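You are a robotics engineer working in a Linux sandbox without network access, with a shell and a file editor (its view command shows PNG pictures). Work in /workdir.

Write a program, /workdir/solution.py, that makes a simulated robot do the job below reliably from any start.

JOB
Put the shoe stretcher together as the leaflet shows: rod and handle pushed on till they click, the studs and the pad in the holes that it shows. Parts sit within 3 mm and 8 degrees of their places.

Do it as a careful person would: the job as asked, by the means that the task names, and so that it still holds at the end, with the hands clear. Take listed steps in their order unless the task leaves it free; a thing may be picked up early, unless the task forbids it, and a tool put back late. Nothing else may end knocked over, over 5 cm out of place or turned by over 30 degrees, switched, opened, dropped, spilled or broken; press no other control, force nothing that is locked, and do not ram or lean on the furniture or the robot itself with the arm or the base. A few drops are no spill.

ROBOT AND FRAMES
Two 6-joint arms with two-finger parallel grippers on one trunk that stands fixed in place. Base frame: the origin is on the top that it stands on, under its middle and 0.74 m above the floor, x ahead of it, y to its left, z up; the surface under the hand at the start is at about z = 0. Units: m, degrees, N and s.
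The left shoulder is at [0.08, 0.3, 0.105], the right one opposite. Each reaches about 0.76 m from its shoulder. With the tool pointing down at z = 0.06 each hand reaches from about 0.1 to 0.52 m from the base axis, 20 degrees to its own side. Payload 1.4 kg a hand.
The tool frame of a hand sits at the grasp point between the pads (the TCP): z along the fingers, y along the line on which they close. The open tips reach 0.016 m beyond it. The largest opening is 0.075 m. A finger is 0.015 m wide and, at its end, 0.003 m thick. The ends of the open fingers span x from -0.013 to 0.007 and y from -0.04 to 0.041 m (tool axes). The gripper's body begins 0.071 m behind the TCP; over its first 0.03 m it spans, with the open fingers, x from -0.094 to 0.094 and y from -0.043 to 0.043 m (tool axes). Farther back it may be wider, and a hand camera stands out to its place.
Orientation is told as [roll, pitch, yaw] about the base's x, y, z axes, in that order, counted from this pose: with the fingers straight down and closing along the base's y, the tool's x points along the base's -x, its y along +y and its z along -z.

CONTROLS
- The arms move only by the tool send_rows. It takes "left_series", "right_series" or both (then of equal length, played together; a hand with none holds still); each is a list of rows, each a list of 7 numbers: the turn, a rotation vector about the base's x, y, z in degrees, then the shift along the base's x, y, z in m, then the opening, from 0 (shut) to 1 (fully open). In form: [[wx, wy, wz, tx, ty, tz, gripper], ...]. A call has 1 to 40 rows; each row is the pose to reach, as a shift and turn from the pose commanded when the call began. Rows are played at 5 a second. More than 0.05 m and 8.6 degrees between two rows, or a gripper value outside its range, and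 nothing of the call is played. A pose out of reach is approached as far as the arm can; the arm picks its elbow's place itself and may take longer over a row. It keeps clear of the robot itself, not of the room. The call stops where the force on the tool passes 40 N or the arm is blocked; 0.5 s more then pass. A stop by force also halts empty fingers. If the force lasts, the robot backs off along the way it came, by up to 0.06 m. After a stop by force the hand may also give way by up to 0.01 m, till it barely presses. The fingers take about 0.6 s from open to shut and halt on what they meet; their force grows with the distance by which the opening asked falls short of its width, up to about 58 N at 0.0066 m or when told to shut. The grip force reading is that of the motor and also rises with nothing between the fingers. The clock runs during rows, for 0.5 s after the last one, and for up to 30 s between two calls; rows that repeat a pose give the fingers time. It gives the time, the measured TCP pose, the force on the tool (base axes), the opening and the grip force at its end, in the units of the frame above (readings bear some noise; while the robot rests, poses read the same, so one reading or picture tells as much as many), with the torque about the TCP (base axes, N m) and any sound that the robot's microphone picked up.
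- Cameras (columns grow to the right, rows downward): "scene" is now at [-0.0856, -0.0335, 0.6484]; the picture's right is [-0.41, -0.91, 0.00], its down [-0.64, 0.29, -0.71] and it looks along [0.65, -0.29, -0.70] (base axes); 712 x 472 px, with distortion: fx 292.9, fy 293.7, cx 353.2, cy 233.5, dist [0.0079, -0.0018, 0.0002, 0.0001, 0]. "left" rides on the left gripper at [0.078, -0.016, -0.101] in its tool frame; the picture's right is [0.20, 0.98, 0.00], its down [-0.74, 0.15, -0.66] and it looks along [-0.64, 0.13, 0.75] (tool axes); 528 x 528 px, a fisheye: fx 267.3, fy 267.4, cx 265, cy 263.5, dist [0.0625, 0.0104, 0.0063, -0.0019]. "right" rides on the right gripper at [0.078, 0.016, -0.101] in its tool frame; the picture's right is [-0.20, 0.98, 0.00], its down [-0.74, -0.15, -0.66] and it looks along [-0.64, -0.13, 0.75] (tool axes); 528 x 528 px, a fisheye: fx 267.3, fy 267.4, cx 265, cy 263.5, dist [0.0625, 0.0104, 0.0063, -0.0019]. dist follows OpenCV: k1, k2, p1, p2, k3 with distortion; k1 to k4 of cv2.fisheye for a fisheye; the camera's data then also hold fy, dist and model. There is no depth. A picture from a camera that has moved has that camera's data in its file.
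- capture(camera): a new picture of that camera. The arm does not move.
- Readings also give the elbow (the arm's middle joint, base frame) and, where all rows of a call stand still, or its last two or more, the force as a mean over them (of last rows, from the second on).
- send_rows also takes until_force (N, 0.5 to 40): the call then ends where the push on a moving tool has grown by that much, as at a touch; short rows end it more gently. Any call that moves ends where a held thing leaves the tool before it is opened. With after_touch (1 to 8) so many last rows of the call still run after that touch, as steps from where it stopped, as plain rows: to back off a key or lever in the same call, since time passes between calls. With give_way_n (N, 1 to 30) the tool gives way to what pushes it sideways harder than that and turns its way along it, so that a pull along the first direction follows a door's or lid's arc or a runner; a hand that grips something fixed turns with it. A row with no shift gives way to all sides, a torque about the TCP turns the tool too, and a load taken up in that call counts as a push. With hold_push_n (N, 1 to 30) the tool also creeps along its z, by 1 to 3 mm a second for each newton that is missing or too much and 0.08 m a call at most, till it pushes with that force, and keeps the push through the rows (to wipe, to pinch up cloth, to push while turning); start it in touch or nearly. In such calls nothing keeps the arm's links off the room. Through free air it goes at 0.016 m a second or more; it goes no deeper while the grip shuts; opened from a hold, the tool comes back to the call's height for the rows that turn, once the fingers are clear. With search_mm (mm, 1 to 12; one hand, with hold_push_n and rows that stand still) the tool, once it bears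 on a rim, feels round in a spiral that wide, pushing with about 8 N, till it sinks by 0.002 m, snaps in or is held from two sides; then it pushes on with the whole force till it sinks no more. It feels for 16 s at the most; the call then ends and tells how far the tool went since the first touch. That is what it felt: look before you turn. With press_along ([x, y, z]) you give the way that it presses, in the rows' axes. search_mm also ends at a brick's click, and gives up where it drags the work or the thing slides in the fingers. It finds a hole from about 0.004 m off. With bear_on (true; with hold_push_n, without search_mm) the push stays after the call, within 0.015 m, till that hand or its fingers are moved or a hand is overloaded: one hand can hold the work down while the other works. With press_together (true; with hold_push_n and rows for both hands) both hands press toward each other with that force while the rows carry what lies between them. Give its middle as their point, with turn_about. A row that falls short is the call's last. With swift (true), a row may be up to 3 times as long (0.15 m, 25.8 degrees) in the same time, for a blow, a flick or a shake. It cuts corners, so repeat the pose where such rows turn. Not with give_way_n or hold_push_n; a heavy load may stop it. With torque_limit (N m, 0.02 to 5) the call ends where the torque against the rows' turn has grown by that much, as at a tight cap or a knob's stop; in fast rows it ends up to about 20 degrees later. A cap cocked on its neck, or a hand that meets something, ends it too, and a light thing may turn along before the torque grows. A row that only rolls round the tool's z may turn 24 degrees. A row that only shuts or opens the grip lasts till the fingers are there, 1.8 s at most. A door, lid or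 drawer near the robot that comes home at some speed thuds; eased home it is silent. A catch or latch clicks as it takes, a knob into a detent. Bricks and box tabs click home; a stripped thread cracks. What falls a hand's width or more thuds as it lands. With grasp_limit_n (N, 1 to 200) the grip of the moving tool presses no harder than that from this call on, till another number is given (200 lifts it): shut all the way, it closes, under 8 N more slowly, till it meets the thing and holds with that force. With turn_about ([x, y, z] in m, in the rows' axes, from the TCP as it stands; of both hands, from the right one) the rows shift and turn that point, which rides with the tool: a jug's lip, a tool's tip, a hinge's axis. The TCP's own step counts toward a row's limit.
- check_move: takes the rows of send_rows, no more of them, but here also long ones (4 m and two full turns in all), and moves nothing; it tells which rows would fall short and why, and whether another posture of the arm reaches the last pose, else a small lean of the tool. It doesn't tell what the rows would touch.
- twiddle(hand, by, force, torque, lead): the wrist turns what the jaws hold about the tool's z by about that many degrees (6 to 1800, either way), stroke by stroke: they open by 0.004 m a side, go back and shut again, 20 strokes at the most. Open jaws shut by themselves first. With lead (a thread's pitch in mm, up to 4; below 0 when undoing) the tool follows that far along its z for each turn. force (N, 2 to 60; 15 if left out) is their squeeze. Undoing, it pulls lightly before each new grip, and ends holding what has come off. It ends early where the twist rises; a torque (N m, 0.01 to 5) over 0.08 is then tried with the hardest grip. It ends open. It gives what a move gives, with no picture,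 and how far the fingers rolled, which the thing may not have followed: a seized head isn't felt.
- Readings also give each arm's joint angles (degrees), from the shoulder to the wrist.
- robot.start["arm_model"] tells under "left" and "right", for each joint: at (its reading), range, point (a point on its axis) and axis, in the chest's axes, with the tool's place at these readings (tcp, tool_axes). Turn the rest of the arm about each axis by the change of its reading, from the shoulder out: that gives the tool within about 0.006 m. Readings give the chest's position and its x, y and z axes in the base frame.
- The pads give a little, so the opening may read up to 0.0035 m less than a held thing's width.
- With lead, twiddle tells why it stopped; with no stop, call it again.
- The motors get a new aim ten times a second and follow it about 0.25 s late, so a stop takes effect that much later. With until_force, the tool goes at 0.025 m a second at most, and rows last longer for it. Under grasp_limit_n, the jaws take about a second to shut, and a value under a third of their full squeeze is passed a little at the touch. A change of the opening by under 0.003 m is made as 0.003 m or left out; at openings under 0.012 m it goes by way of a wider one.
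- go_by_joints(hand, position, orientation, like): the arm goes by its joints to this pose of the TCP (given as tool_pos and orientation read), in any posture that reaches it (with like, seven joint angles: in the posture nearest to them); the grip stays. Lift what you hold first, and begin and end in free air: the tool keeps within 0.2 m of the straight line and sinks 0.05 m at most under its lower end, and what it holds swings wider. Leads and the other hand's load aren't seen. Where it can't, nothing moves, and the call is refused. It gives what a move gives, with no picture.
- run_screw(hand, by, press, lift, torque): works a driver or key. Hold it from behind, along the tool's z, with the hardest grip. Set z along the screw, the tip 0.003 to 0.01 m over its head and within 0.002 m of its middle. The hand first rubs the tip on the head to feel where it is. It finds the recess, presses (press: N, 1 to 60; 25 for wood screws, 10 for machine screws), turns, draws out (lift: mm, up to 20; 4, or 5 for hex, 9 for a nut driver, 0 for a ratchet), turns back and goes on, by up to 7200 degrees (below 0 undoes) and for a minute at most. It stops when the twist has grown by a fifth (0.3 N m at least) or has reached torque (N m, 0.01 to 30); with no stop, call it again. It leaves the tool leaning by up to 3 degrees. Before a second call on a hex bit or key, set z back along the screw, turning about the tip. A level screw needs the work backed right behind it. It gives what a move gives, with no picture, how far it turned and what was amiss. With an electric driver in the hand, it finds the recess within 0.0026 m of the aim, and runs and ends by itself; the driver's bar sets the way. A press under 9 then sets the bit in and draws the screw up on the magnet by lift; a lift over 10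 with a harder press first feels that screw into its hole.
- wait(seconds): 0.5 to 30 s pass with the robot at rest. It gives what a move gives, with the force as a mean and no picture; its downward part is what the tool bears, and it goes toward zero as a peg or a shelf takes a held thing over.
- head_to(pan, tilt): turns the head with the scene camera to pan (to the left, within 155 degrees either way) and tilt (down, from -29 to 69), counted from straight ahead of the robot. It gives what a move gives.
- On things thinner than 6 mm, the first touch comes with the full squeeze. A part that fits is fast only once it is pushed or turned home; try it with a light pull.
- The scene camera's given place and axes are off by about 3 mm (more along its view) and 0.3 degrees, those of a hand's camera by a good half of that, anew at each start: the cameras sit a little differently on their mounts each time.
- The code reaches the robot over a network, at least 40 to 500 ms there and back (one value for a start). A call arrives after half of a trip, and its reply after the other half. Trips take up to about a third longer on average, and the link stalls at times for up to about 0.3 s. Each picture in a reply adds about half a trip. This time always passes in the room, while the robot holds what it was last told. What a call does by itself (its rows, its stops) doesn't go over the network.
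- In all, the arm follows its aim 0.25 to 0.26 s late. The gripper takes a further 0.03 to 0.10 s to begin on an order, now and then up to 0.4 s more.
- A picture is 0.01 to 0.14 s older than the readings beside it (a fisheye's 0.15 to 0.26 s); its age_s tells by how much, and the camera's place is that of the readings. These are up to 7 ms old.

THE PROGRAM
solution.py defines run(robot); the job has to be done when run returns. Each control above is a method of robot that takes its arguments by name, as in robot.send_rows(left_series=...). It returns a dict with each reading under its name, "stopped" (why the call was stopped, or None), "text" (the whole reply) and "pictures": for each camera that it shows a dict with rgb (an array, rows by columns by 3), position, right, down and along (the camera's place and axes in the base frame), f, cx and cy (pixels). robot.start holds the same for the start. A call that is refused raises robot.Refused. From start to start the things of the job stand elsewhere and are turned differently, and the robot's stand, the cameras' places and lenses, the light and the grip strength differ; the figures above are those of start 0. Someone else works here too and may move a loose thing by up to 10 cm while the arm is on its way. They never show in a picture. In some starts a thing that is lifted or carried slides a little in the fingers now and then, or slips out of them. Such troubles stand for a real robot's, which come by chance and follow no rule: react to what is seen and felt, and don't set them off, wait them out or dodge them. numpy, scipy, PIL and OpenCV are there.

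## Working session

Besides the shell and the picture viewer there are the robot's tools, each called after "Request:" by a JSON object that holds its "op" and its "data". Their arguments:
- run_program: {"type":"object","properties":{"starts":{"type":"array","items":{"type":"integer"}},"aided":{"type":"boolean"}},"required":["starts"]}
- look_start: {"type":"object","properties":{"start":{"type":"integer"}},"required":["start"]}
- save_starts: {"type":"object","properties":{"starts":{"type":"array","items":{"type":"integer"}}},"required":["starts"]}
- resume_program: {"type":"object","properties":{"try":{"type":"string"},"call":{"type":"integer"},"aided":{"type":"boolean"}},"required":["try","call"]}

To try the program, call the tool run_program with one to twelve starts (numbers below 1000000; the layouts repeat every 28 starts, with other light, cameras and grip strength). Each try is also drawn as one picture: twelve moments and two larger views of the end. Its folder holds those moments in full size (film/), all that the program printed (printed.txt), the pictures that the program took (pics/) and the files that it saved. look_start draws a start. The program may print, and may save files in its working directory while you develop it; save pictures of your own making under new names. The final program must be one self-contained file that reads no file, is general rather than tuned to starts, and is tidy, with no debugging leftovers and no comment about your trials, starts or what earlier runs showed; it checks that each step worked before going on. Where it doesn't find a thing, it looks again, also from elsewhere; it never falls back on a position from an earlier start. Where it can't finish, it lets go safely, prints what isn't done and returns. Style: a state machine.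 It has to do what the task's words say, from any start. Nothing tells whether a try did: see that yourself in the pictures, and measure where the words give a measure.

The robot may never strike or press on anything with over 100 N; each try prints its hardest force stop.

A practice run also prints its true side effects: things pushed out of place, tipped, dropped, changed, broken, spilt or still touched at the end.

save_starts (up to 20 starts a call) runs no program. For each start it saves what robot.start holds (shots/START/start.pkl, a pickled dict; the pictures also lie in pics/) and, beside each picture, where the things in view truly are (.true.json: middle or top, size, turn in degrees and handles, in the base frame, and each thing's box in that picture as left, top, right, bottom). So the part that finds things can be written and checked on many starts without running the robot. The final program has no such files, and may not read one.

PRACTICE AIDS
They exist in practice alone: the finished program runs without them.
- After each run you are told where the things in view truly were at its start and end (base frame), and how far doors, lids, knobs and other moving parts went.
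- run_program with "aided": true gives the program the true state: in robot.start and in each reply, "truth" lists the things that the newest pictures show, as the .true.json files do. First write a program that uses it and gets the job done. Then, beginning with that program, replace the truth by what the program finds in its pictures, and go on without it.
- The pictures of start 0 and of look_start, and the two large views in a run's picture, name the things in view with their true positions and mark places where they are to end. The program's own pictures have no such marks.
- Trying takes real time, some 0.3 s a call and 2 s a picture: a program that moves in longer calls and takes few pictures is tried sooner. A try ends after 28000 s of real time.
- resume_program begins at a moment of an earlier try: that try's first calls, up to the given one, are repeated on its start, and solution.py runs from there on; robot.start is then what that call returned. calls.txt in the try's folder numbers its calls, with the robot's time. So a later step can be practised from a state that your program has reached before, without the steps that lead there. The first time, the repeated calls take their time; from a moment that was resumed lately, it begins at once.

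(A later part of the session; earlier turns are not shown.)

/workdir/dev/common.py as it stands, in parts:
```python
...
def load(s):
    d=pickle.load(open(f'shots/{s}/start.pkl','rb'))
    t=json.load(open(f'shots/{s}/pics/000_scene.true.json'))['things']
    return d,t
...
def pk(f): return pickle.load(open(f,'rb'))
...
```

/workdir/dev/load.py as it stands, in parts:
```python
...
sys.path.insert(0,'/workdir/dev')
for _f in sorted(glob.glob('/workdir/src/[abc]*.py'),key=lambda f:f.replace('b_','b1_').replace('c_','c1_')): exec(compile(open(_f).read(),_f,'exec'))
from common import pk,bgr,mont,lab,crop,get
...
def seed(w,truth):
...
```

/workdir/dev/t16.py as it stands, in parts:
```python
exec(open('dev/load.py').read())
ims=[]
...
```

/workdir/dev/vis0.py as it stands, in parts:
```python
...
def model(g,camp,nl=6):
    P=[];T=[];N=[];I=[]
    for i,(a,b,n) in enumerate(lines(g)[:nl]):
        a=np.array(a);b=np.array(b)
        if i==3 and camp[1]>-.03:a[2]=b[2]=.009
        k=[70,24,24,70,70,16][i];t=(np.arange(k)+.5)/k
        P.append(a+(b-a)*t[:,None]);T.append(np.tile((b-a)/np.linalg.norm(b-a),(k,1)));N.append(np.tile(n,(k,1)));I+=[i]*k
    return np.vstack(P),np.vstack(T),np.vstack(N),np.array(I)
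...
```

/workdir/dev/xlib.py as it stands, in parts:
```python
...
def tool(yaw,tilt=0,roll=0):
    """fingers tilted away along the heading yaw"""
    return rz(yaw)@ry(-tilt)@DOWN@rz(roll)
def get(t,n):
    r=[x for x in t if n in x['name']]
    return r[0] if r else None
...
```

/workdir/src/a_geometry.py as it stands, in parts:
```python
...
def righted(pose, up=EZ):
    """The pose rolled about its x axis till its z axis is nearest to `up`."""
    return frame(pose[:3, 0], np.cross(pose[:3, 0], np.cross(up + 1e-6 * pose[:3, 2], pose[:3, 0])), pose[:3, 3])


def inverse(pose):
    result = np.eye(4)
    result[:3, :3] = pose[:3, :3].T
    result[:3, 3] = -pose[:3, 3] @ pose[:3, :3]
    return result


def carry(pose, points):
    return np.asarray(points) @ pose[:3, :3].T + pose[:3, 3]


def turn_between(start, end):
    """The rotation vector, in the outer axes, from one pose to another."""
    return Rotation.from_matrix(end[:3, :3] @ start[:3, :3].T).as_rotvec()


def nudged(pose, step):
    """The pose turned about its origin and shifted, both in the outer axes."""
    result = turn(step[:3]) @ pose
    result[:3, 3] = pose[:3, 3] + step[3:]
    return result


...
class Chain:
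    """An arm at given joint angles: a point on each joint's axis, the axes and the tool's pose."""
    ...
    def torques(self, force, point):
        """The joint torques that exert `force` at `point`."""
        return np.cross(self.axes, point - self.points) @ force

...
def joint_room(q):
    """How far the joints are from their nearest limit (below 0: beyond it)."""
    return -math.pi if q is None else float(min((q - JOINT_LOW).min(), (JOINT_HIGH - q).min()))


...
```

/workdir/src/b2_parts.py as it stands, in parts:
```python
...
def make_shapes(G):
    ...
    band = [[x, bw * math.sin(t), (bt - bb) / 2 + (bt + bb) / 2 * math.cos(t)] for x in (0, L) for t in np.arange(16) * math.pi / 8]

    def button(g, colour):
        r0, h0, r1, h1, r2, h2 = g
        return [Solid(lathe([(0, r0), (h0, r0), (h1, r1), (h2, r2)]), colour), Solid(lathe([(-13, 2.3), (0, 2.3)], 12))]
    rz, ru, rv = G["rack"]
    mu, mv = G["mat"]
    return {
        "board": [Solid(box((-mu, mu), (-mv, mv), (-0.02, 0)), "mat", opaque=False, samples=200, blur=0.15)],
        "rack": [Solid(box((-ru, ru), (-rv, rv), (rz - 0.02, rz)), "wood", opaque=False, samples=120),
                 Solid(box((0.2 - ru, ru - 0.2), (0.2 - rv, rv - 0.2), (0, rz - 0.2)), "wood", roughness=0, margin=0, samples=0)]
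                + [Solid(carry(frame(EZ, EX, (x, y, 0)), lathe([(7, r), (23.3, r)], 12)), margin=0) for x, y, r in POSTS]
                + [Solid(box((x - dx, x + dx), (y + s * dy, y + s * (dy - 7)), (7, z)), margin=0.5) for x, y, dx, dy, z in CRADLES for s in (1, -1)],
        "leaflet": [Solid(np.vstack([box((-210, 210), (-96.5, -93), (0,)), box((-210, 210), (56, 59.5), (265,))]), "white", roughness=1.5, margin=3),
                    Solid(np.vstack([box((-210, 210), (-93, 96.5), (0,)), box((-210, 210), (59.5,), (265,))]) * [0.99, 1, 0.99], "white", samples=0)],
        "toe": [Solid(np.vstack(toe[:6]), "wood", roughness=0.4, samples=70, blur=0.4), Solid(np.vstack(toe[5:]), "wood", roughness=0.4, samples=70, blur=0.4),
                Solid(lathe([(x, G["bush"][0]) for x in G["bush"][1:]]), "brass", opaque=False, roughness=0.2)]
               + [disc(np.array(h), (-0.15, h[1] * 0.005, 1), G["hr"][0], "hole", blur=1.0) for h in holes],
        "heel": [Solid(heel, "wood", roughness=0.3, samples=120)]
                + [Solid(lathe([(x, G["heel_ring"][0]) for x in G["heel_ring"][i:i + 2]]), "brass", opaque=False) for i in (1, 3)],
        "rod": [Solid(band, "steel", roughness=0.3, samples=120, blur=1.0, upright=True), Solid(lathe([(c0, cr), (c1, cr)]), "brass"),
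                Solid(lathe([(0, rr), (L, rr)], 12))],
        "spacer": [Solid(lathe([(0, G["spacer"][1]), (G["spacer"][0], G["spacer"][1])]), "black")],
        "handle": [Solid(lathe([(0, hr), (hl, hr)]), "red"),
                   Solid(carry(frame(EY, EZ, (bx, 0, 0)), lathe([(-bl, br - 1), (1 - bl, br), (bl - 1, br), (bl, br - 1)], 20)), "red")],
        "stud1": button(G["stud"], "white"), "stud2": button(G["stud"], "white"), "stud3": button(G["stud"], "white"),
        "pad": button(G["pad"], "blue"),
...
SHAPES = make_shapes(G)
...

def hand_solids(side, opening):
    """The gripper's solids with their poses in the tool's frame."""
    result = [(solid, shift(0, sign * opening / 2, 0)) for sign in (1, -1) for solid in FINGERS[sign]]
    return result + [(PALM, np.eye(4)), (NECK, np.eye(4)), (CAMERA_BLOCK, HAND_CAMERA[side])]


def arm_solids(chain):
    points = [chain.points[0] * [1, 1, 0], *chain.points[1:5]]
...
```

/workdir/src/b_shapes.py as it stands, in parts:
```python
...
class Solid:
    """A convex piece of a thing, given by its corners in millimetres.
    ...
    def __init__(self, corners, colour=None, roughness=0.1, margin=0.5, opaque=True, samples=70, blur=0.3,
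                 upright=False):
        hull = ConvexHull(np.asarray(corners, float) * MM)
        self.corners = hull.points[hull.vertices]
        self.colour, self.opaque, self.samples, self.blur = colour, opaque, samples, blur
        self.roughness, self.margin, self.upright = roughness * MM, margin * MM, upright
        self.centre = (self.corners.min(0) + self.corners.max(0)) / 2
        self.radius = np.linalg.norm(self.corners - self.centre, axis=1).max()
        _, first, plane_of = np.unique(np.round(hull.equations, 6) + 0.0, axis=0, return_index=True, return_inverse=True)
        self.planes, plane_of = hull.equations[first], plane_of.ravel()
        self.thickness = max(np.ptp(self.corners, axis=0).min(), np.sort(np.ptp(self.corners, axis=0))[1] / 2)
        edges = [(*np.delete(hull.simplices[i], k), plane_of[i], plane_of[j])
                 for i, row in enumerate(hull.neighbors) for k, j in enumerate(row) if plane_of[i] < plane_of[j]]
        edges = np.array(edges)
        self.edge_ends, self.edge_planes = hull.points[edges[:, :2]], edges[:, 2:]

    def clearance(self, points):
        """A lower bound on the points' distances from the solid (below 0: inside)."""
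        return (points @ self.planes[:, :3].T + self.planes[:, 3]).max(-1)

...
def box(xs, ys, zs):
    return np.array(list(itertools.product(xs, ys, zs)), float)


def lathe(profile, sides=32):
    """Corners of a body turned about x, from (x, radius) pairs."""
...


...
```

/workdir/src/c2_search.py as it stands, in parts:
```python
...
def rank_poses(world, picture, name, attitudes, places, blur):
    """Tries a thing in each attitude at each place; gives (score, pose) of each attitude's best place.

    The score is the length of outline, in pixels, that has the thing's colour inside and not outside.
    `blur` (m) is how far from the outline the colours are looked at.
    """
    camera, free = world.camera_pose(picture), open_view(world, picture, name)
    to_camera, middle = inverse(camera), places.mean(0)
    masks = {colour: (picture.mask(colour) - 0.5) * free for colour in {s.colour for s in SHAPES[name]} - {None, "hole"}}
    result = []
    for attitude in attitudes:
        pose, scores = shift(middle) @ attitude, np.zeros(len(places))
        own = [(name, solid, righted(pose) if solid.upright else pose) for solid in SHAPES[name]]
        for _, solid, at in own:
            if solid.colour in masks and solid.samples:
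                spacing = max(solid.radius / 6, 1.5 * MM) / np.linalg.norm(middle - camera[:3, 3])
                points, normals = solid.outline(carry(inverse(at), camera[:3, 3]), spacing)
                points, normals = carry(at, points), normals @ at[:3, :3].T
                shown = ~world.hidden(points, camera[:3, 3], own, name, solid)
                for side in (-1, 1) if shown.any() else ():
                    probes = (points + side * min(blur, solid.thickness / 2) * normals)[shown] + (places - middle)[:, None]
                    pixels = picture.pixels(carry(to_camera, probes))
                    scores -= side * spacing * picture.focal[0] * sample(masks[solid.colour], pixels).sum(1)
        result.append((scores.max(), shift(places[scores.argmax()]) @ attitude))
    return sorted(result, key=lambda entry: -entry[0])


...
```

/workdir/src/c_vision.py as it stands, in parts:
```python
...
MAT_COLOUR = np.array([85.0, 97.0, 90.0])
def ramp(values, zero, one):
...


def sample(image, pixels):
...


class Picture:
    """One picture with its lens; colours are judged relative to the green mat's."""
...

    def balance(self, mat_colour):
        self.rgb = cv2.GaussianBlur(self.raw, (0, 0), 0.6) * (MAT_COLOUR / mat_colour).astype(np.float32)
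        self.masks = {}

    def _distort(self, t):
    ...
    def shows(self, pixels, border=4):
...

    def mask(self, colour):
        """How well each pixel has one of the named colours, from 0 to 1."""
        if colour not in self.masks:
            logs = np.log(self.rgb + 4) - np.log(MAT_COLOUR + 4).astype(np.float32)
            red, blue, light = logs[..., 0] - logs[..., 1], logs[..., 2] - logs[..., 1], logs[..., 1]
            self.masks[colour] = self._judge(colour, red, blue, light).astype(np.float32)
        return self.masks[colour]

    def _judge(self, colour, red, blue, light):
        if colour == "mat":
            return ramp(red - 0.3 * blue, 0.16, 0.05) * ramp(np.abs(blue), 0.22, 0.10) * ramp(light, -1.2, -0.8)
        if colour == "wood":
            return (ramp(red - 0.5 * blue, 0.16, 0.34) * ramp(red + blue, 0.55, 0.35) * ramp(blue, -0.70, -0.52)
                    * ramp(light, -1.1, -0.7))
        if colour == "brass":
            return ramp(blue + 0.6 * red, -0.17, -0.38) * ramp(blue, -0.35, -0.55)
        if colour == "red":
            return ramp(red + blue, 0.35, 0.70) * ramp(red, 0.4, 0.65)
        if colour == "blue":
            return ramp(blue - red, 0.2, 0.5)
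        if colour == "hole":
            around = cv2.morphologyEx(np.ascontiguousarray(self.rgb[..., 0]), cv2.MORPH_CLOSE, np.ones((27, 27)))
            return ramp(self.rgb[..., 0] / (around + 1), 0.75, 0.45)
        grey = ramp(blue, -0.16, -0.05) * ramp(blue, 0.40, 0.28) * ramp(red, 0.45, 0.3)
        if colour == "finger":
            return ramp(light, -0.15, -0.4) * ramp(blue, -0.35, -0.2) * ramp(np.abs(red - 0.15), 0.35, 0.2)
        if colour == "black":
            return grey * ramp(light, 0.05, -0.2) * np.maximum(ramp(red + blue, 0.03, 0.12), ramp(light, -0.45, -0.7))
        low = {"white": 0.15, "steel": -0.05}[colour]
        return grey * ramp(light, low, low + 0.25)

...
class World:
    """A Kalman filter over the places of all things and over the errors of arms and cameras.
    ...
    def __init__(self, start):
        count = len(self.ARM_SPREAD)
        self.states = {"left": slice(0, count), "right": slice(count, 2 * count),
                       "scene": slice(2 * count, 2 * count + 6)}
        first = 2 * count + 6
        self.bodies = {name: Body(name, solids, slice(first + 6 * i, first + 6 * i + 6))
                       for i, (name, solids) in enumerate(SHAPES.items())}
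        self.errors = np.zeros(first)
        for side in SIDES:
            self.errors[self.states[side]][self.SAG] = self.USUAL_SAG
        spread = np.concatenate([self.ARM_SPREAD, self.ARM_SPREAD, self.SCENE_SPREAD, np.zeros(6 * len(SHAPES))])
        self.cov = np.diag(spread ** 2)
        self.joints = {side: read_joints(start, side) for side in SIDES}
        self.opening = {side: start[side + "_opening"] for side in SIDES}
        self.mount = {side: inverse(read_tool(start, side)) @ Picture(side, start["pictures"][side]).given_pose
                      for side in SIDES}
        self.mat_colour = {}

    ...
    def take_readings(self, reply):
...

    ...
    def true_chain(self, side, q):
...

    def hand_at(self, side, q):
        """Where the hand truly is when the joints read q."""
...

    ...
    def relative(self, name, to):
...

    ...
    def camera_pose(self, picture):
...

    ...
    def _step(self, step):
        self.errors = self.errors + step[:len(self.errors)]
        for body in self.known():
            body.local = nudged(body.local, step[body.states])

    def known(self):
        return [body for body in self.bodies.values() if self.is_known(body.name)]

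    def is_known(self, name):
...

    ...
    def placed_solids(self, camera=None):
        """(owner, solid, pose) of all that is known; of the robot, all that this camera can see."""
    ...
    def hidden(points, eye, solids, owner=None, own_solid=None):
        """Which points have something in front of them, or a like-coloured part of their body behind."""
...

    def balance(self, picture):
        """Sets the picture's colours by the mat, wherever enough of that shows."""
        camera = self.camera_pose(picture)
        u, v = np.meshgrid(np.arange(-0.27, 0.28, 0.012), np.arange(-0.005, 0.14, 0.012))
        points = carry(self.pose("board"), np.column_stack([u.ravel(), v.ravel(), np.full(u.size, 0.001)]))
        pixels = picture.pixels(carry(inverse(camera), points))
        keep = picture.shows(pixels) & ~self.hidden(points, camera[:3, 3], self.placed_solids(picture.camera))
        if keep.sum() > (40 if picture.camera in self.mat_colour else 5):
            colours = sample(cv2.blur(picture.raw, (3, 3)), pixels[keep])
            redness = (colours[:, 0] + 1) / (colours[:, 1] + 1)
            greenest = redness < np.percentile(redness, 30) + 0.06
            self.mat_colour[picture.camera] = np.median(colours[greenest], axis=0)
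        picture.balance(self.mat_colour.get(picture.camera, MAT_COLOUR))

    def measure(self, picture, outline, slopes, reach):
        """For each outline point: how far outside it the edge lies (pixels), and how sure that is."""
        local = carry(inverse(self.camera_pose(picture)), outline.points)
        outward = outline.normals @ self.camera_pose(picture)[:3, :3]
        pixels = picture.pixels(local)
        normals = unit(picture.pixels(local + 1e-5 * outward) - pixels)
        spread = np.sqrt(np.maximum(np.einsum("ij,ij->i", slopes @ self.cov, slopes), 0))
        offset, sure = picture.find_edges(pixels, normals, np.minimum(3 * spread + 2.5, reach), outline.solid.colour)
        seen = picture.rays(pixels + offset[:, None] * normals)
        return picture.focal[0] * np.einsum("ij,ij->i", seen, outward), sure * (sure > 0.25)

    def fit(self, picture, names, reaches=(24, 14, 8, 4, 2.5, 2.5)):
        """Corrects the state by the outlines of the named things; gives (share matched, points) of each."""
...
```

```bash
cd /workdir; python - <<'E'
s=open('src/b_shapes.py').read()
s=s.replace('''    def clearance(self, points):''','''        gap = np.clip(self.radius / 8, 2.5 * MM, 20 * MM)
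        along = np.vstack([np.linspace(a, b, 2 + int(np.linalg.norm(b - a) / gap)) for a, b in self.edge_ends])
        along = along[np.argsort(-np.linalg.norm(along - self.centre, axis=1))]
        self.probes = along[np.unique(np.round(along / gap), axis=0, return_index=True)[1]]

    def clearance(self, points):''').replace("edges[:, 2:]\n\n        gap","edges[:, 2:]\n        gap")
open('src/b_shapes.py','w').write(s)
s=open('src/c_vision.py').read()
s=s.replace('''    def balance(self, mat_colour):
        self.rgb = cv2.GaussianBlur(self.raw, (0, 0), 0.6) * (MAT_COLOUR / mat_colour).astype(np.float32)
        self.masks = {}
''','''    def balance(self, mat_colour, saturation=1.0):
        self.rgb = cv2.GaussianBlur(self.raw, (0, 0), 0.6) * (MAT_COLOUR / mat_colour).astype(np.float32)
        logs = np.log(self.rgb + 4) - np.log(MAT_COLOUR + 4).astype(np.float32)
        self.tones = (logs[..., 0] - logs[..., 1]) / saturation, (logs[..., 2] - logs[..., 1]) / saturation, logs[..., 1]
        self.masks = {}
''')
s=s.replace('''            logs = np.log(self.rgb + 4) - np.log(MAT_COLOUR + 4).astype(np.float32)
            red, blue, light = logs[..., 0] - logs[..., 1], logs[..., 2] - logs[..., 1], logs[..., 1]
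            self.masks[colour] = self._judge(colour, red, blue, light).astype(np.float32)''','''            self.masks[colour] = self._judge(colour, *self.tones).astype(np.float32)''')
s=s.replace('''        if colour == "brass":''','''        if colour == "beech":
            return self.mask("wood") * ramp(red, 0.32, 0.39)
        if colour == "brass":''')
a=s.index("    def balance(self, picture):");b=s.index("    def measure(")
s=s[:a]+'''    def colours_on(self, picture, name, xs, ys, z):
        """The colours at the visible ones of a grid of points on a thing."""
        camera = self.camera_pose(picture)
        points = carry(self.pose(name), box(np.arange(*xs, 0.012), np.arange(*ys, 0.012), (z,)))
        pixels = picture.pixels(carry(inverse(camera), points))
        keep = picture.shows(pixels) & ~self.hidden(points, camera[:3, 3], self.placed_solids(picture.camera))
        return sample(cv2.blur(picture.raw, (3, 3)), pixels[keep]) if keep.any() else np.zeros((0, 3))

    def balance(self, picture):
        """Sets the picture's colours by the mat and the rack, wherever enough of them shows."""
        mat, saturation = self.colours.get(picture.camera, (None, 1.0))
        colours = self.colours_on(picture, "board", (-0.27, 0.28), (-0.005, 0.14), 0.001)
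        if len(colours) > (5 if mat is None else 40):
            redness = (colours[:, 0] + 1) / (colours[:, 1] + 1)
            mat = np.median(colours[redness < np.percentile(redness, 30) + 0.06], axis=0)
            colours = self.colours_on(picture, "rack", (-0.27, 0.28), (-0.045, 0.05), 0.009) if self.is_known("rack") else []
            if len(colours) > 40:
                logs = np.log(colours * MAT_COLOUR / mat + 4) - np.log(MAT_COLOUR + 4)
                saturation = float(np.clip(np.median(logs[:, 0] - logs[:, 1]) / 0.30, 0.75, 1.3))
            self.colours[picture.camera] = mat, saturation
        picture.balance(MAT_COLOUR if mat is None else mat, saturation)

'''+s[b:]
s=s.replace("self.mat_colour = {}","self.colours = {}")
s=s.replace('''        for body in self.known():
            pose = self.pose(body.name)
            result += [(body.name, solid, righted(pose) if solid.upright else pose) for solid in body.solids]
''','''        for body in self.known():
            result += [(body.name, *entry) for entry in part_solids(body.name, self.pose(body.name))]
''')
s=s.replace('''    def known(self):''','''    def root(self, name):
        """The hand that carries a thing, or None."""
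        while name in self.bodies:
            name = self.bodies[name].parent
        return name

    def known(self):''')
open('src/c_vision.py','w').write(s)
s=open('src/c2_search.py').read()
s=s.replace("own = [(name, solid, righted(pose) if solid.upright else pose) for solid in SHAPES[name]]","own = [(name, *entry) for entry in part_solids(name, pose)]")
open('src/c2_search.py','w').write(s)
s=open('src/b2_parts.py').read()
s=s.replace('Solid(np.vstack(toe[:6]), "wood"','Solid(np.vstack(toe[:6]), "beech"').replace('Solid(np.vstack(toe[5:]), "wood"','Solid(np.vstack(toe[5:]), "beech"').replace('Solid(heel, "wood"','Solid(heel, "beech"')
s=s.replace('''def hand_solids(''','''FIXTURES = [Solid(box((-1000, 1500), (-1500, 1500), (-50, 0))), Solid(lathe([(0, 60), (700, 60)], 12)[:, ::-1], margin=10)]


def part_solids(name, pose):
    return [(solid, righted(pose) if solid.upright else pose) for solid in SHAPES[name]]


def hand_solids(''')
s=s.replace('''opaque=False, samples=200, blur=0.15)],''','''opaque=False, samples=200, blur=0.15),
                  Solid(box((-300, 300), (-165, 165), (-9, -0.1)), margin=0)],''')
open('src/b2_parts.py','w').write(s)
s=open('dev/load.py').read()
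s=s.replace("[abc]*.py","[a-f]*.py")
open('dev/load.py','w').write(s)
E
cat > src/d_motion.py <<'E'


# ---------------------------------------------------------------- moving

OTHER = {"left": "right", "right": "left"}
JOINT_MARGIN = 2 * DEG
ROW_LENGTH, ROW_TURN = 0.035, 6.5 * DEG
TRAVEL_GAP = 0.025
# A joint sticks anywhere near its aim. Shaking the aim, ever less, leaves the joint in the middle.
SHAKE = np.array([0.6, 1.5, -1.3, 1.2, 1.2, 1.2]) * DEG
FADING = [1, -0.9, 0.8, -0.7, 0.6, -0.52, 0.44, -0.36, 0.28, -0.2, 0.1, 0, 0]


class Trouble(Exception):
    """A step did not go as planned."""


class Obstacles:
    """All that an arm and its load must not touch."""

    def __init__(self, world, side, ignore=(), extra=()):
        self.world, self.side = world, side
        self.load = [(solid, world.relative(body.name, side)) for body in world.known()
                     if world.root(body.name) == side and body.name not in ignore
                     for solid in body.solids if solid.opaque]
        solids = [(solid, np.eye(4)) for solid in FIXTURES] + list(extra)
        solids += [(solid, pose) for name, solid, pose in world.placed_solids()
                   if solid.opaque and name not in (*ignore, side + " arm") and world.root(name) != side]
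        self.planes = [solid.planes @ inverse(pose) - [0, 0, 0, solid.margin] for solid, pose in solids]
        self.probes = [carry(pose, solid.probes) for solid, pose in solids]
        self.margins = [solid.margin for solid, _ in solids]
        self.all_planes = np.vstack(self.planes)
        self.firsts = np.cumsum([0] + [len(planes) for planes in self.planes[:-1]])

    def solids_gap(self, solids, enough):
        """The least distance of the placed solids from the obstacles, or `enough`."""
        centres = np.array([[*carry(pose, solid.centre), 1] for solid, pose in solids])
        least = np.maximum.reduceat(centres @ self.all_planes.T, self.firsts, axis=1)
        least -= np.array([[solid.radius + solid.margin] for solid, _ in solids])
        result = enough
        for i, j in zip(*np.nonzero(least < enough)):
            solid, pose = solids[i]
            planes = self.planes[j] @ pose
            gap = (solid.probes @ planes[:, :3].T + planes[:, 3]).max(1).min() - solid.margin
            if gap < result + solid.radius:
                inner = solid.clearance(carry(inverse(pose), self.probes[j])).min()
                result = min(result, gap, inner - solid.margin - self.margins[j])
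        return result

    def gap(self, q, opening, enough=TRAVEL_GAP):
        """The least distance of the arm, its hand and its load from anything, or `enough`."""
        if joint_room(q) < JOINT_MARGIN:
            return -1.0
        hand = self.world.hand_at(self.side, q)
        limbs = arm_solids(self.world.true_chain(self.side, q))
        solids = [(solid, hand @ pose) for solid, pose in hand_solids(self.side, opening) + self.load]
        points = np.vstack([carry(pose, solid.corners) for solid, pose in solids])
        own = min(solid.clearance(carry(inverse(pose), points)).min() for solid, pose in limbs[:2])
        return min(own + 0.01, self.solids_gap(solids + limbs[2:], enough))


def dense(side, corners, length=ROW_LENGTH, angle=ROW_TURN):
    """Joint angles along straight lines from corner to corner, in short steps; without the first corner."""
    path = []
    for start, end in zip(corners, corners[1:]):
        tools = [Chain(side, q).tool for q in np.linspace(start, end, 7)]
        steps = max(max(np.linalg.norm(b[:3, 3] - a[:3, 3]) / length, np.linalg.norm(turn_between(a, b)) / angle)
                    for a, b in zip(tools, tools[1:]))
        path += list(np.linspace(start, end, 2 + int(6 * steps))[1:])
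    return path


def find_route(obstacles, start, goal, opening, dice):
    """Corners of a way that leaves all things more room the farther it is from its ends, or None."""
    side = obstacles.side
    ends = [(Chain(side, q).tool[:3, 3], obstacles.gap(q, opening) - 1.5 * MM) for q in (start, goal)]

    def is_free(corners):
        path = dense(side, corners, 0.015, 5 * DEG)[:-1]
        for i in sorted(range(len(path)), key=lambda i: i % 5):
            place = Chain(side, path[i]).tool[:3, 3]
            need = min(TRAVEL_GAP, *(gap + 0.2 * np.linalg.norm(place - end) for end, gap in ends))
            if obstacles.gap(path[i], opening, need) < need:
                return False
        return True

    def raised(q, angle):
        return q + np.array([0, -1, 0, 0.5, 0, 0]) * min(angle, 2 * (JOINT_HIGH[3] - q[3]) + 20 * DEG) * [1, 1, 1, q[3] < 70 * DEG, 1, 1]

    if is_free([start, goal]):
        return [start, goal]
    for first, last in ((6, 6), (12, 12), (0, 15), (15, 0), (22, 22)):
        corners = [start, raised(start, first * DEG), raised(goal, last * DEG), goal]
        if is_free(corners):
            return corners
    reached = [[start]], [[goal]]
    for attempt in range(600):
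        near, far = reached[attempt % 2], reached[1 - attempt % 2]
        way = near[dice.integers(len(near))]
        corner = way[-1] + dice.normal(0, 18 * DEG, 6) * dice.uniform(0.2, 1.3) + dice.uniform(0, 0.4) * (far[0][0] - way[-1])
        if joint_room(corner) > 3 * JOINT_MARGIN and obstacles.gap(corner, opening) >= TRAVEL_GAP and is_free([way[-1], corner]):
            near.append(way + [corner])
            for rest in sorted(far, key=lambda other: len(other) + np.abs(other[-1] - corner).sum())[:2]:
                if is_free([corner, rest[-1]]):
                    corners = near[-1] + rest[::-1]
                    return corners[::-1] if attempt % 2 else corners
    return None


class Rig:
    """The robot's controls, in terms of the world model."""

    def __init__(self, robot):
        self.robot, self.world = robot, World(robot.start)
        self.reply = robot.start
        self.aim = dict(self.world.joints)
        self.asked_opening = {side: MAX_OPENING for side in SIDES}
        self.shakes = {side: 0 for side in SIDES}
        self.dice = np.random.default_rng(0)
        self.heard = []

    def call(self, control, **arguments):
        try:
            self.reply = getattr(self.robot, control)(**arguments)
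        except self.robot.Refused as refusal:
            raise Trouble(f"{control} was refused: {refusal}") from None
        self.world.take_readings(self.reply)

    def play(self, paths, **options):
        """Plays paths of joint angles; they follow on the arms' present aims."""
        count = max(len(path) for path in paths.values())
        size = 40 if max(np.abs(np.array(path) - path[0]).max() for path in paths.values()) < 50 * DEG else 22
        for first in range(0, count, size):
            series = {}
            for side, path in paths.items():
                start = Chain(side, self.aim[side]).tool
                aims = [path[min(i, len(path) - 1)] for i in range(first, min(first + size, count))]
                tools = [Chain(side, q).tool for q in aims]
                grip = float(np.clip(self.asked_opening[side] / MAX_OPENING, 0, 1))
                series[side + "_series"] = [[*map(float, turn_between(start, tool) / DEG),
                                             *map(float, tool[:3, 3] - start[:3, 3]), grip] for tool in tools]
                self.aim[side] = aims[-1]
            self.call("send_rows", **series, **options)
            if self.reply["stopped"]:
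                self.aim.update({side: self.world.joints[side] for side in paths})
                raise Trouble(f"a move was stopped: {self.reply['stopped']}")

    def set_opening(self, side, opening):
        self.asked_opening[side] = opening
        self.play({side: [self.aim[side]] * 5})

    def joints_for(self, side, tool):
        q = self.world.joints_for(side, tool)
        if joint_room(q) < JOINT_MARGIN / 2:
            raise Trouble(f"the {side} hand can't reach its goal")
        return q

    def travel(self, side, goal, ignore=()):
        """Goes round all things to the joint angles `goal`."""
        opening = max(self.world.opening[side], self.asked_opening[side])
        corners = find_route(Obstacles(self.world, side, ignore), self.world.joints[side], goal, opening, self.dice)
        if corners is None:
            raise Trouble(f"no free way for the {side} hand")
        self.shakes[side] = 0
        self.play({side: dense(side, [self.aim[side]] + corners[1:])})

    def line(self, side, tool, step=0.012):
        """The path along which the hand goes straight from its aim to a pose."""
        start = self.world.hand_at(side, self.aim[side])
        way = np.concatenate([turn_between(start, tool), tool[:3, 3] - start[:3, 3]])
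        count = 1 + int(max(np.linalg.norm(way[:3]) / (4 * DEG), np.linalg.norm(way[3:]) / step))
        return [self.joints_for(side, nudged(start, way * (i + 1) / count)) for i in range(count)]

    def move(self, side, tool, step=0.012):
        self.play({side: self.line(side, tool, step)})

    def settle(self, side, tool, strength=1.0):
        """Goes straight to a pose, shakes the joints into place and learns how far they rest off their aims."""
        path = self.line(side, tool)
        self.shakes[side] = 1 if len(path) > 2 else self.shakes[side] + 1
        self.play({side: path + [path[-1] + k * strength * SHAKE for k in FADING]})
        self.aim[side] = self.aim[side] + (self.world.joints[side] - self.aim[side]) * max(1 / self.shakes[side], 0.5)

    def capture(self, camera):
        picture = Picture(camera, self.robot.capture(camera=camera)["pictures"][camera])
        self.world.balance(picture)
        return picture


def pushing(side, q, force, point):
    """The aim at which an arm that stands at q exerts `force` at `point`."""
    return q + Chain(side, q).torques(force, point) / STIFFNESS
E
python - <<'E'
s=open('/workdir/src/d_motion.py').read()
s=s.replace('''        return q + np.array([0, -1, 0, 0.5, 0, 0]) * min(angle, 2 * (JOINT_HIGH[3] - q[3]) + 20 * DEG) * [1, 1, 1, q[3] < 70 * DEG, 1, 1]''','''        return q - angle * np.eye(6)[1]''')
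open('/workdir/src/d_motion.py','w').write(s)
E
cat > dev/t17.py <<'E'
exec(open('dev/load.py').read())
d,t=load_start(2);w=World(d);seed(w,t)
for n in 'mid toe1 toe3 toe4 toe5 pad1 stud1 stud2 rod1 rod2 sp1 sp2 ha1 ha2 he0 leaf1 leaf2 leaf4 he1 he2 he3'.split():
    p=pk('runs/004_start2/'+n+'.pkl');w.take_readings(p['read']);pic=Picture('right',p);t0=time.time();w.balance(pic)
    r=w.fit(pic,[b.name for b in w.known()]+['right'],(40,24,14,8,4,2.5,2.5));t1=time.time();O=Obstacles(w,'right');t2=time.time();g=O.gap(w.joints['right'],.075,.05)
    print(n,'%.2f %.3f %.4f gap %.3f'%(t1-t0,t2-t1,time.time()-t2,g),np.round(w.colours['right'][1],2),' '.join('%s %.2f/%d'%(k,*v) for k,v in r.items() if v[1]))
E
python dev/t17.py
```

```text
mid 0.31 0.002 0.0007 gap 0.050 1.03 board 0.99/104 rack 0.98/83 toe 0.88/155 heel 0.92/66 rod 0.88/88 spacer 0.82/44 handle 0.88/17 stud3 1.00/3 pad 1.00/22 right 1.00/105
toe1 0.26 0.002 0.0012 gap 0.029 1.01 board 0.98/178 rack 0.99/90 toe 1.00/157 heel 0.95/37 rod 0.90/68 pad 0.70/23 right 0.99/105
toe3 0.28 0.003 0.0013 gap 0.022 1.04 board 0.60/179 rack 0.00/88 toe 0.99/141 rod 0.87/95 stud1 0.67/18 stud2 0.80/20 stud3 0.83/23 pad 1.00/18 right 0.99/105
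toe4 0.27 0.002 0.0016 gap 0.009 1.04 board 1.00/108 rack 0.00/36 toe 0.78/156 rod 0.93/99 stud1 0.40/10 stud2 0.61/18 stud3 0.71/21 right 0.86/105
toe5 0.25 0.002 0.0009 gap 0.050 1.05 board 0.99/155 rack 0.90/89 toe 0.94/121 rod 0.92/59 stud2 0.25/8 stud3 0.68/22 pad 1.00/31 right 1.00/105
pad1 0.24 0.002 0.0019 gap 0.017 1.04 board 1.00/129 rack 0.98/102 toe 0.99/135 rod 0.93/59 stud1 1.00/37 stud2 1.00/37 stud3 1.00/36 pad 0.98/57 right 0.97/106
stud1 0.24 0.002 0.0022 gap 0.018 1.06 board 0.88/116 rack 0.98/66 toe 0.97/79 rod 0.89/90 stud1 0.73/33 stud2 1.00/35 stud3 0.97/34 pad 1.00/45 right 0.93/106
stud2 0.26 0.002 0.0023 gap 0.002 1.04 board 0.93/184 rack 0.73/70 toe 0.90/83 rod 0.68/57 stud1 0.86/14 stud2 0.84/38 stud3 1.00/44 pad 1.00/44 right 0.96/106
rod1 0.26 0.002 0.0016 gap 0.022 1.07 board 0.99/115 rack 0.93/70 toe 0.98/57 heel 1.00/17 rod 0.90/108 spacer 0.78/54 handle 0.91/46 stud3 0.79/28 right 1.00/106
rod2 0.23 0.002 0.0021 gap 0.024 1.03 board 0.74/163 rack 1.00/113 toe 0.85/52 heel 0.50/8 rod 0.70/111 spacer 0.60/25 right 1.00/106
sp1 0.21 0.002 0.0018 gap 0.021 1.06 board 0.61/137 rack 0.92/117 heel 0.86/73 rod 0.95/55 spacer 0.93/41 handle 0.92/60 right 0.98/106
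sp2 0.21 0.002 0.0020 gap 0.014 1.07 board 0.79/117 rack 0.69/74 toe 0.90/59 rod 0.91/97 spacer 0.90/42 handle 1.00/49 right 1.00/106
ha1 0.20 0.002 0.0018 gap 0.021 1.05 board 1.00/113 rack 1.00/95 heel 0.95/37 rod 0.25/4 spacer 0.79/38 handle 0.90/102 right 1.00/106
ha2 0.21 0.002 0.0020 gap 0.012 1.04 board 0.28/119 rack 0.40/107 heel 0.95/105 spacer 1.00/39 handle 0.99/109 right 0.92/106
he0 0.20 0.002 0.0007 gap 0.050 1.06 board 0.71/153 rack 0.47/78 heel 0.91/92 spacer 0.98/43 handle 0.94/81 right 1.00/106
leaf1 0.17 0.002 0.0008 gap 0.050 1.06 board 0.99/188 heel 0.96/113 right 0.99/106
leaf2 0.17 0.002 0.0007 gap 0.050 1.06 board 1.00/195 toe 0.88/16 heel 1.00/8 right 0.99/106
leaf4 0.16 0.002 0.0007 gap 0.050 1.06 board 1.00/193 toe 1.00/70 right 1.00/106
he1 0.16 0.002 0.0008 gap 0.010 1.06 board 0.99/134 rack 0.00/16 heel 0.78/109 right 1.00/105
he2 0.18 0.002 0.0014 gap -0.002 1.06 board 0.97/88 rack 0.00/23 heel 0.62/109 handle 0.95/37 right 0.96/94
he3 0.16 0.002 0.0009 gap 0.004 1.06 board 0.99/110 heel 0.64/95 right 0.99/106
```

```bash
cd /workdir && ls -la . src dev runs && wc -l src/*.py && cat src/a_geometry.py
```

```text
.:
total 44
drwxr-xr-x  9 agent agent 4096 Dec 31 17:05 .
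drwxr-xr-x 22 root  root  4096 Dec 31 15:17 ..
drwxr-xr-x  2 agent agent 4096 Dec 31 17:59 dev
drwxr-xr-x  2 agent agent 4096 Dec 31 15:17 pics
drwxr-xr-x  9 agent agent 4096 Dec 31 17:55 runs
drwxr-xr-x 30 agent agent 4096 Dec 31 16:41 shots
-rw-r--r--  1 agent agent 6271 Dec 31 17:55 solution.py
drwxr-xr-x  2 agent agent 4096 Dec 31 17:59 src
drwxr-xr-x  3 agent agent 4096 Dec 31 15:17 start0
drwxr-xr-x  2 agent agent 4096 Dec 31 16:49 v

dev:
total 148
drwxr-xr-x 2 agent agent 4096 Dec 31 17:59 .
drwxr-xr-x 9 agent agent 4096 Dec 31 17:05 ..
-rw-r--r-- 1 agent agent   65 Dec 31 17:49 F.json
-rw-r--r-- 1 agent agent   65 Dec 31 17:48 F_new.json
-rw-r--r-- 1 agent agent  893 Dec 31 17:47 G.json
-rw-r--r-- 1 agent agent  920 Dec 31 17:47 G_new.json
-rw-r--r-- 1 agent agent 4417 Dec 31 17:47 ba.py
-rw-r--r-- 1 agent agent 2545 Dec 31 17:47 baf.py
-rw-r--r-- 1 agent agent 1893 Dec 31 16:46 common.py
-rw-r--r-- 1 agent agent 1923 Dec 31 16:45 e1.py
-rw-r--r-- 1 agent agent 1511 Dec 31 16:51 e2.py
-rw-r--r-- 1 agent agent 1694 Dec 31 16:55 e3.py
-rw-r--r-- 1 agent agent  644 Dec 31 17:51 e4.py
-rw-r--r-- 1 agent agent  695 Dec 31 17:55 e5.py
-rw-r--r-- 1 agent agent 2149 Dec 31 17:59 load.py
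-rw-r--r-- 1 agent agent  682 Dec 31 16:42 t1.py
-rw-r--r-- 1 agent agent 1769 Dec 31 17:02 t10.py
-rw-r--r-- 1 agent agent  901 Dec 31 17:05 t11.py
-rw-r--r-- 1 agent agent  313 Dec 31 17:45 t12.py
-rw-r--r-- 1 agent agent  350 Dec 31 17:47 t13.py
-rw-r--r-- 1 agent agent  623 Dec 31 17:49 t14.py
-rw-r--r-- 1 agent agent 1345 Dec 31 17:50 t15.py
-rw-r--r-- 1 agent agent 1005 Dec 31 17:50 t16.py
-rw-r--r-- 1 agent agent  641 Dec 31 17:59 t17.py
-rw-r--r-- 1 agent agent  610 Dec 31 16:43 t2.py
-rw-r--r-- 1 agent agent  736 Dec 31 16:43 t3.py
-rw-r--r-- 1 agent agent  813 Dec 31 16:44 t4.py
-rw-r--r-- 1 agent agent  508 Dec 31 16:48 t5.py
-rw-r--r-- 1 agent agent  914 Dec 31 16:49 t6.py
-rw-r--r-- 1 agent agent 2629 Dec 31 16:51 t7.py
-rw-r--r-- 1 agent agent  927 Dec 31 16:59 t8.py
-rw-r--r-- 1 agent agent 1597 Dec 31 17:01 t9.py
-rw-r--r-- 1 agent agent 4504 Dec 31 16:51 vis0.py
-rw-r--r-- 1 agent agent 5576 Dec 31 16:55 xlib.py

runs:
total 36
drwxr-xr-x 9 agent agent 4096 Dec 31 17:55 .
drwxr-xr-x 9 agent agent 4096 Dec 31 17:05 ..
drwxr-xr-x 3 agent agent 4096 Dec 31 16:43 003_start2
drwxr-xr-x 4 agent agent 4096 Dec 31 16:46 004_start2
drwxr-xr-x 4 agent agent 4096 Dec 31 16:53 005_start2
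drwxr-xr-x 4 agent agent 4096 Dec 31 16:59 006_start2
drwxr-xr-x 4 agent agent 4096 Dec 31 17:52 007_start0
drwxr-xr-x 4 agent agent 4096 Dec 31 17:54 008_start0
drwxr-xr-x 4 agent agent 4096 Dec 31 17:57 009_start0

src:
total 76
drwxr-xr-x 2 agent agent  4096 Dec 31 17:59 .
drwxr-xr-x 9 agent agent  4096 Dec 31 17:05 ..
-rw-r--r-- 1 agent agent  6624 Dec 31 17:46 a_geometry.py
-rw-r--r-- 1 agent agent  6594 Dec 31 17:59 b2_parts.py
-rw-r--r-- 1 agent agent  4263 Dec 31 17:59 b_shapes.py
-rw-r--r-- 1 agent agent  4382 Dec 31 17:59 c2_search.py
-rw-r--r-- 1 agent agent 21329 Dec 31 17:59 c_vision.py
-rw-r--r-- 1 agent agent  9633 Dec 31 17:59 d_motion.py
  183 src/a_geometry.py
  106 src/b2_parts.py
   75 src/b_shapes.py
   73 src/c2_search.py
  413 src/c_vision.py
  192 src/d_motion.py
 1042 total
import itertools
import math

import cv2
import numpy as np
from scipy.spatial import ConvexHull
from scipy.spatial.transform import Rotation

# ---------------------------------------------------------------- geometry
# Metres and radians; a pose is a 4 x 4 matrix.

MM = 0.001
DEG = math.pi / 180
EX, EY, EZ = np.eye(3)


def skew(v):
    return np.array([[0, -v[2], v[1]], [v[2], 0, -v[0]], [-v[1], v[0], 0]])


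def unit(v):
    return v / np.maximum(np.linalg.norm(v, axis=-1, keepdims=True), 1e-12)


def turn(vector):
    """The pose that turns by a rotation vector."""
    result = np.eye(4)
    result[:3, :3] = cv2.Rodrigues(np.asarray(vector, float))[0]
    return result


def shift(*vector):
    """The pose that shifts by x, y, z or by one vector."""
    result = np.eye(4)
    result[:3, 3] = np.ravel(vector)
    return result


def frame(x_axis, z_axis, origin):
    result = shift(origin)
    z_axis = unit(np.asarray(z_axis, float))
    y_axis = unit(np.cross(z_axis, x_axis))
    result[:3, :3] = np.column_stack([np.cross(y_axis, z_axis), y_axis, z_axis])
    return result


def righted(pose, up=EZ):
    """The pose rolled about its x axis till its z axis is nearest to `up`."""
    return frame(pose[:3, 0], np.cross(pose[:3, 0], np.cross(up + 1e-6 * pose[:3, 2], pose[:3, 0])), pose[:3, 3])


def inverse(pose):
    result = np.eye(4)
    result[:3, :3] = pose[:3, :3].T
    result[:3, 3] = -pose[:3, 3] @ pose[:3, :3]
    return result


def carry(pose, points):
    return np.asarray(points) @ pose[:3, :3].T + pose[:3, 3]


def turn_between(start, end):
    """The rotation vector, in the outer axes, from one pose to another."""
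    return Rotation.from_matrix(end[:3, :3] @ start[:3, :3].T).as_rotvec()


def nudged(pose, step):
    """The pose turned about its origin and shifted, both in the outer axes."""
    result = turn(step[:3]) @ pose
    result[:3, 3] = pose[:3, 3] + step[3:]
    return result


def twist_matrix(axes, origin):
    """Maps a step along `axes` (turn about `origin`, shift) to a twist in the base frame."""
    result = np.zeros((6, 6))
    result[:3, :3] = result[3:, 3:] = axes
    result[3:, :3] = skew(origin) @ axes
    return result


def heading(vector):
    return math.atan2(vector[1], vector[0])


def angle_between(a, b):
    return math.acos(np.clip(unit(a) @ unit(b), -1, 1))


# ---------------------------------------------------------------- arm kinematics

SIDES = ("left", "right")
SHOULDER = {"left": np.array([0.06, 0.3, 0.105]), "right": np.array([0.06, -0.3, 0.105])}
SHOULDER_OUT, UPPER_ARM, FOREARM, WRIST = 0.02, 0.264, 0.25224, 0.074
ELBOW_STRAIGHT = 13.76 * DEG
TOOL_OFFSET = np.array([0.044, 0, 0.1663])
JOINT_LOW = np.array([-148, -88, 14, -88, -88, -118]) * DEG
JOINT_HIGH = np.array([148, 118, 175, 88, 88, 118]) * DEG
STIFFNESS = np.array([80.0, 80, 80, 10, 10, 10])  # N m per radian that a joint lies off its aim
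FINGERS_DOWN = np.diag([-1.0, 1, -1, 1])
MAX_OPENING = 0.075


class Chain:
    """An arm at given joint angles: a point on each joint's axis, the axes and the tool's pose."""

    def __init__(self, side, q):
        out = np.array([math.cos(q[0]), math.sin(q[0]), 0])
        across = np.array([-out[1], out[0], 0])

        def slope(angle):
            return out * math.sin(angle) + EZ * math.cos(angle)

        pitch = q[1] + q[2] + q[3]
        shoulder = SHOULDER[side] + SHOULDER_OUT * out
        elbow = shoulder + UPPER_ARM * slope(q[1])
        wrist = elbow + FOREARM * slope(q[1] + q[2] - ELBOW_STRAIGHT)
        centre = wrist + WRIST * slope(pitch)
        swing = slope(pitch + math.pi / 2)
        z_axis = slope(pitch) * math.cos(q[4]) - across * math.sin(q[4])
        y_axis = across * math.cos(q[4]) + slope(pitch) * math.sin(q[4])
        cos, sin = math.cos(q[5]), math.sin(q[5])
        self.tool = np.eye(4)
        self.tool[:3, :3] = np.array([swing * cos + y_axis * sin, y_axis * cos - swing * sin, z_axis]).T
        self.tool[:3, 3] = centre + self.tool[:3, :3] @ TOOL_OFFSET
        self.points = np.array([SHOULDER[side], shoulder, elbow, wrist, centre, centre])
        self.axes = np.array([EZ, across, across, across, swing, z_axis])

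    def twists(self):
        return np.vstack([self.axes.T, np.cross(self.points, self.axes).T])

    def torques(self, force, point):
        """The joint torques that exert `force` at `point`."""
        return np.cross(self.axes, point - self.points) @ force

    def weight_torques(self):
        """The torques that the arm's own weight puts on its joints."""
        masses = ((1.5, self.points[1:3].mean(0), 2), (1.0, self.points[2:4].mean(0), 3),
                  (0.9, self.points[4], 4), (0.8, carry(self.tool, [-0.035, 0, -0.1]), 6))
        return sum(self.torques(-9.81 * kg * EZ, at) * (np.arange(6) < n) for kg, at, n in masses)


def solve_joints(side, tool):
    """The joint angles for a tool pose, whatever their limits; None beyond the arm's length."""
    centre = tool[:3, 3] - tool[:3, :3] @ TOOL_OFFSET - SHOULDER[side]
    q0 = heading(centre)
    cos, sin = math.cos(q0), math.sin(q0)
    m = np.array([[cos, sin, 0], [-sin, cos, 0], [0, 0, 1]]) @ tool[:3, :3]
    pitch = (math.atan2(m[0, 2], m[2, 2]) + 0.5) % (2 * math.pi) - 0.5
    out = math.hypot(centre[0], centre[1]) - SHOULDER_OUT - WRIST * math.sin(pitch)
    up = centre[2] - WRIST * math.cos(pitch)
    bend = (out * out + up * up - UPPER_ARM ** 2 - FOREARM ** 2) / (2 * UPPER_ARM * FOREARM)
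    if abs(bend) > 1:
        return None
    bend = math.acos(bend)
    q1 = math.atan2(out, up) - math.atan2(FOREARM * math.sin(bend), UPPER_ARM + FOREARM * math.cos(bend))
    q2 = bend + ELBOW_STRAIGHT
    return np.array([q0, q1, q2, pitch - q1 - q2, math.asin(np.clip(-m[1, 2], -1, 1)),
                     math.atan2(m[1, 0], m[1, 1])])


def joint_room(q):
    """How far the joints are from their nearest limit (below 0: beyond it)."""
    return -math.pi if q is None else float(min((q - JOINT_LOW).min(), (JOINT_HIGH - q).min()))


def read_tool(reply, side):
    pose = shift(reply[side + "_tool_pos"])
    pose[:3, :3] = Rotation.from_euler("xyz", reply[side + "_orientation"], degrees=True).as_matrix()
    return pose @ FINGERS_DOWN


def read_joints(reply, side):
    """The joint angles; the tool's pose gives them more finely, except with a stretched elbow."""
    q = np.delete(np.array(reply[side + "_joint angles"], float), 2) * DEG
    q[4] -= math.pi / 2
    if side == "left":
        q[[0, 4, 5]] *= -1
    fine = solve_joints(side, read_tool(reply, side))
    return fine if fine is not None and np.abs(fine - q).max() < 1.0 * DEG else q
```

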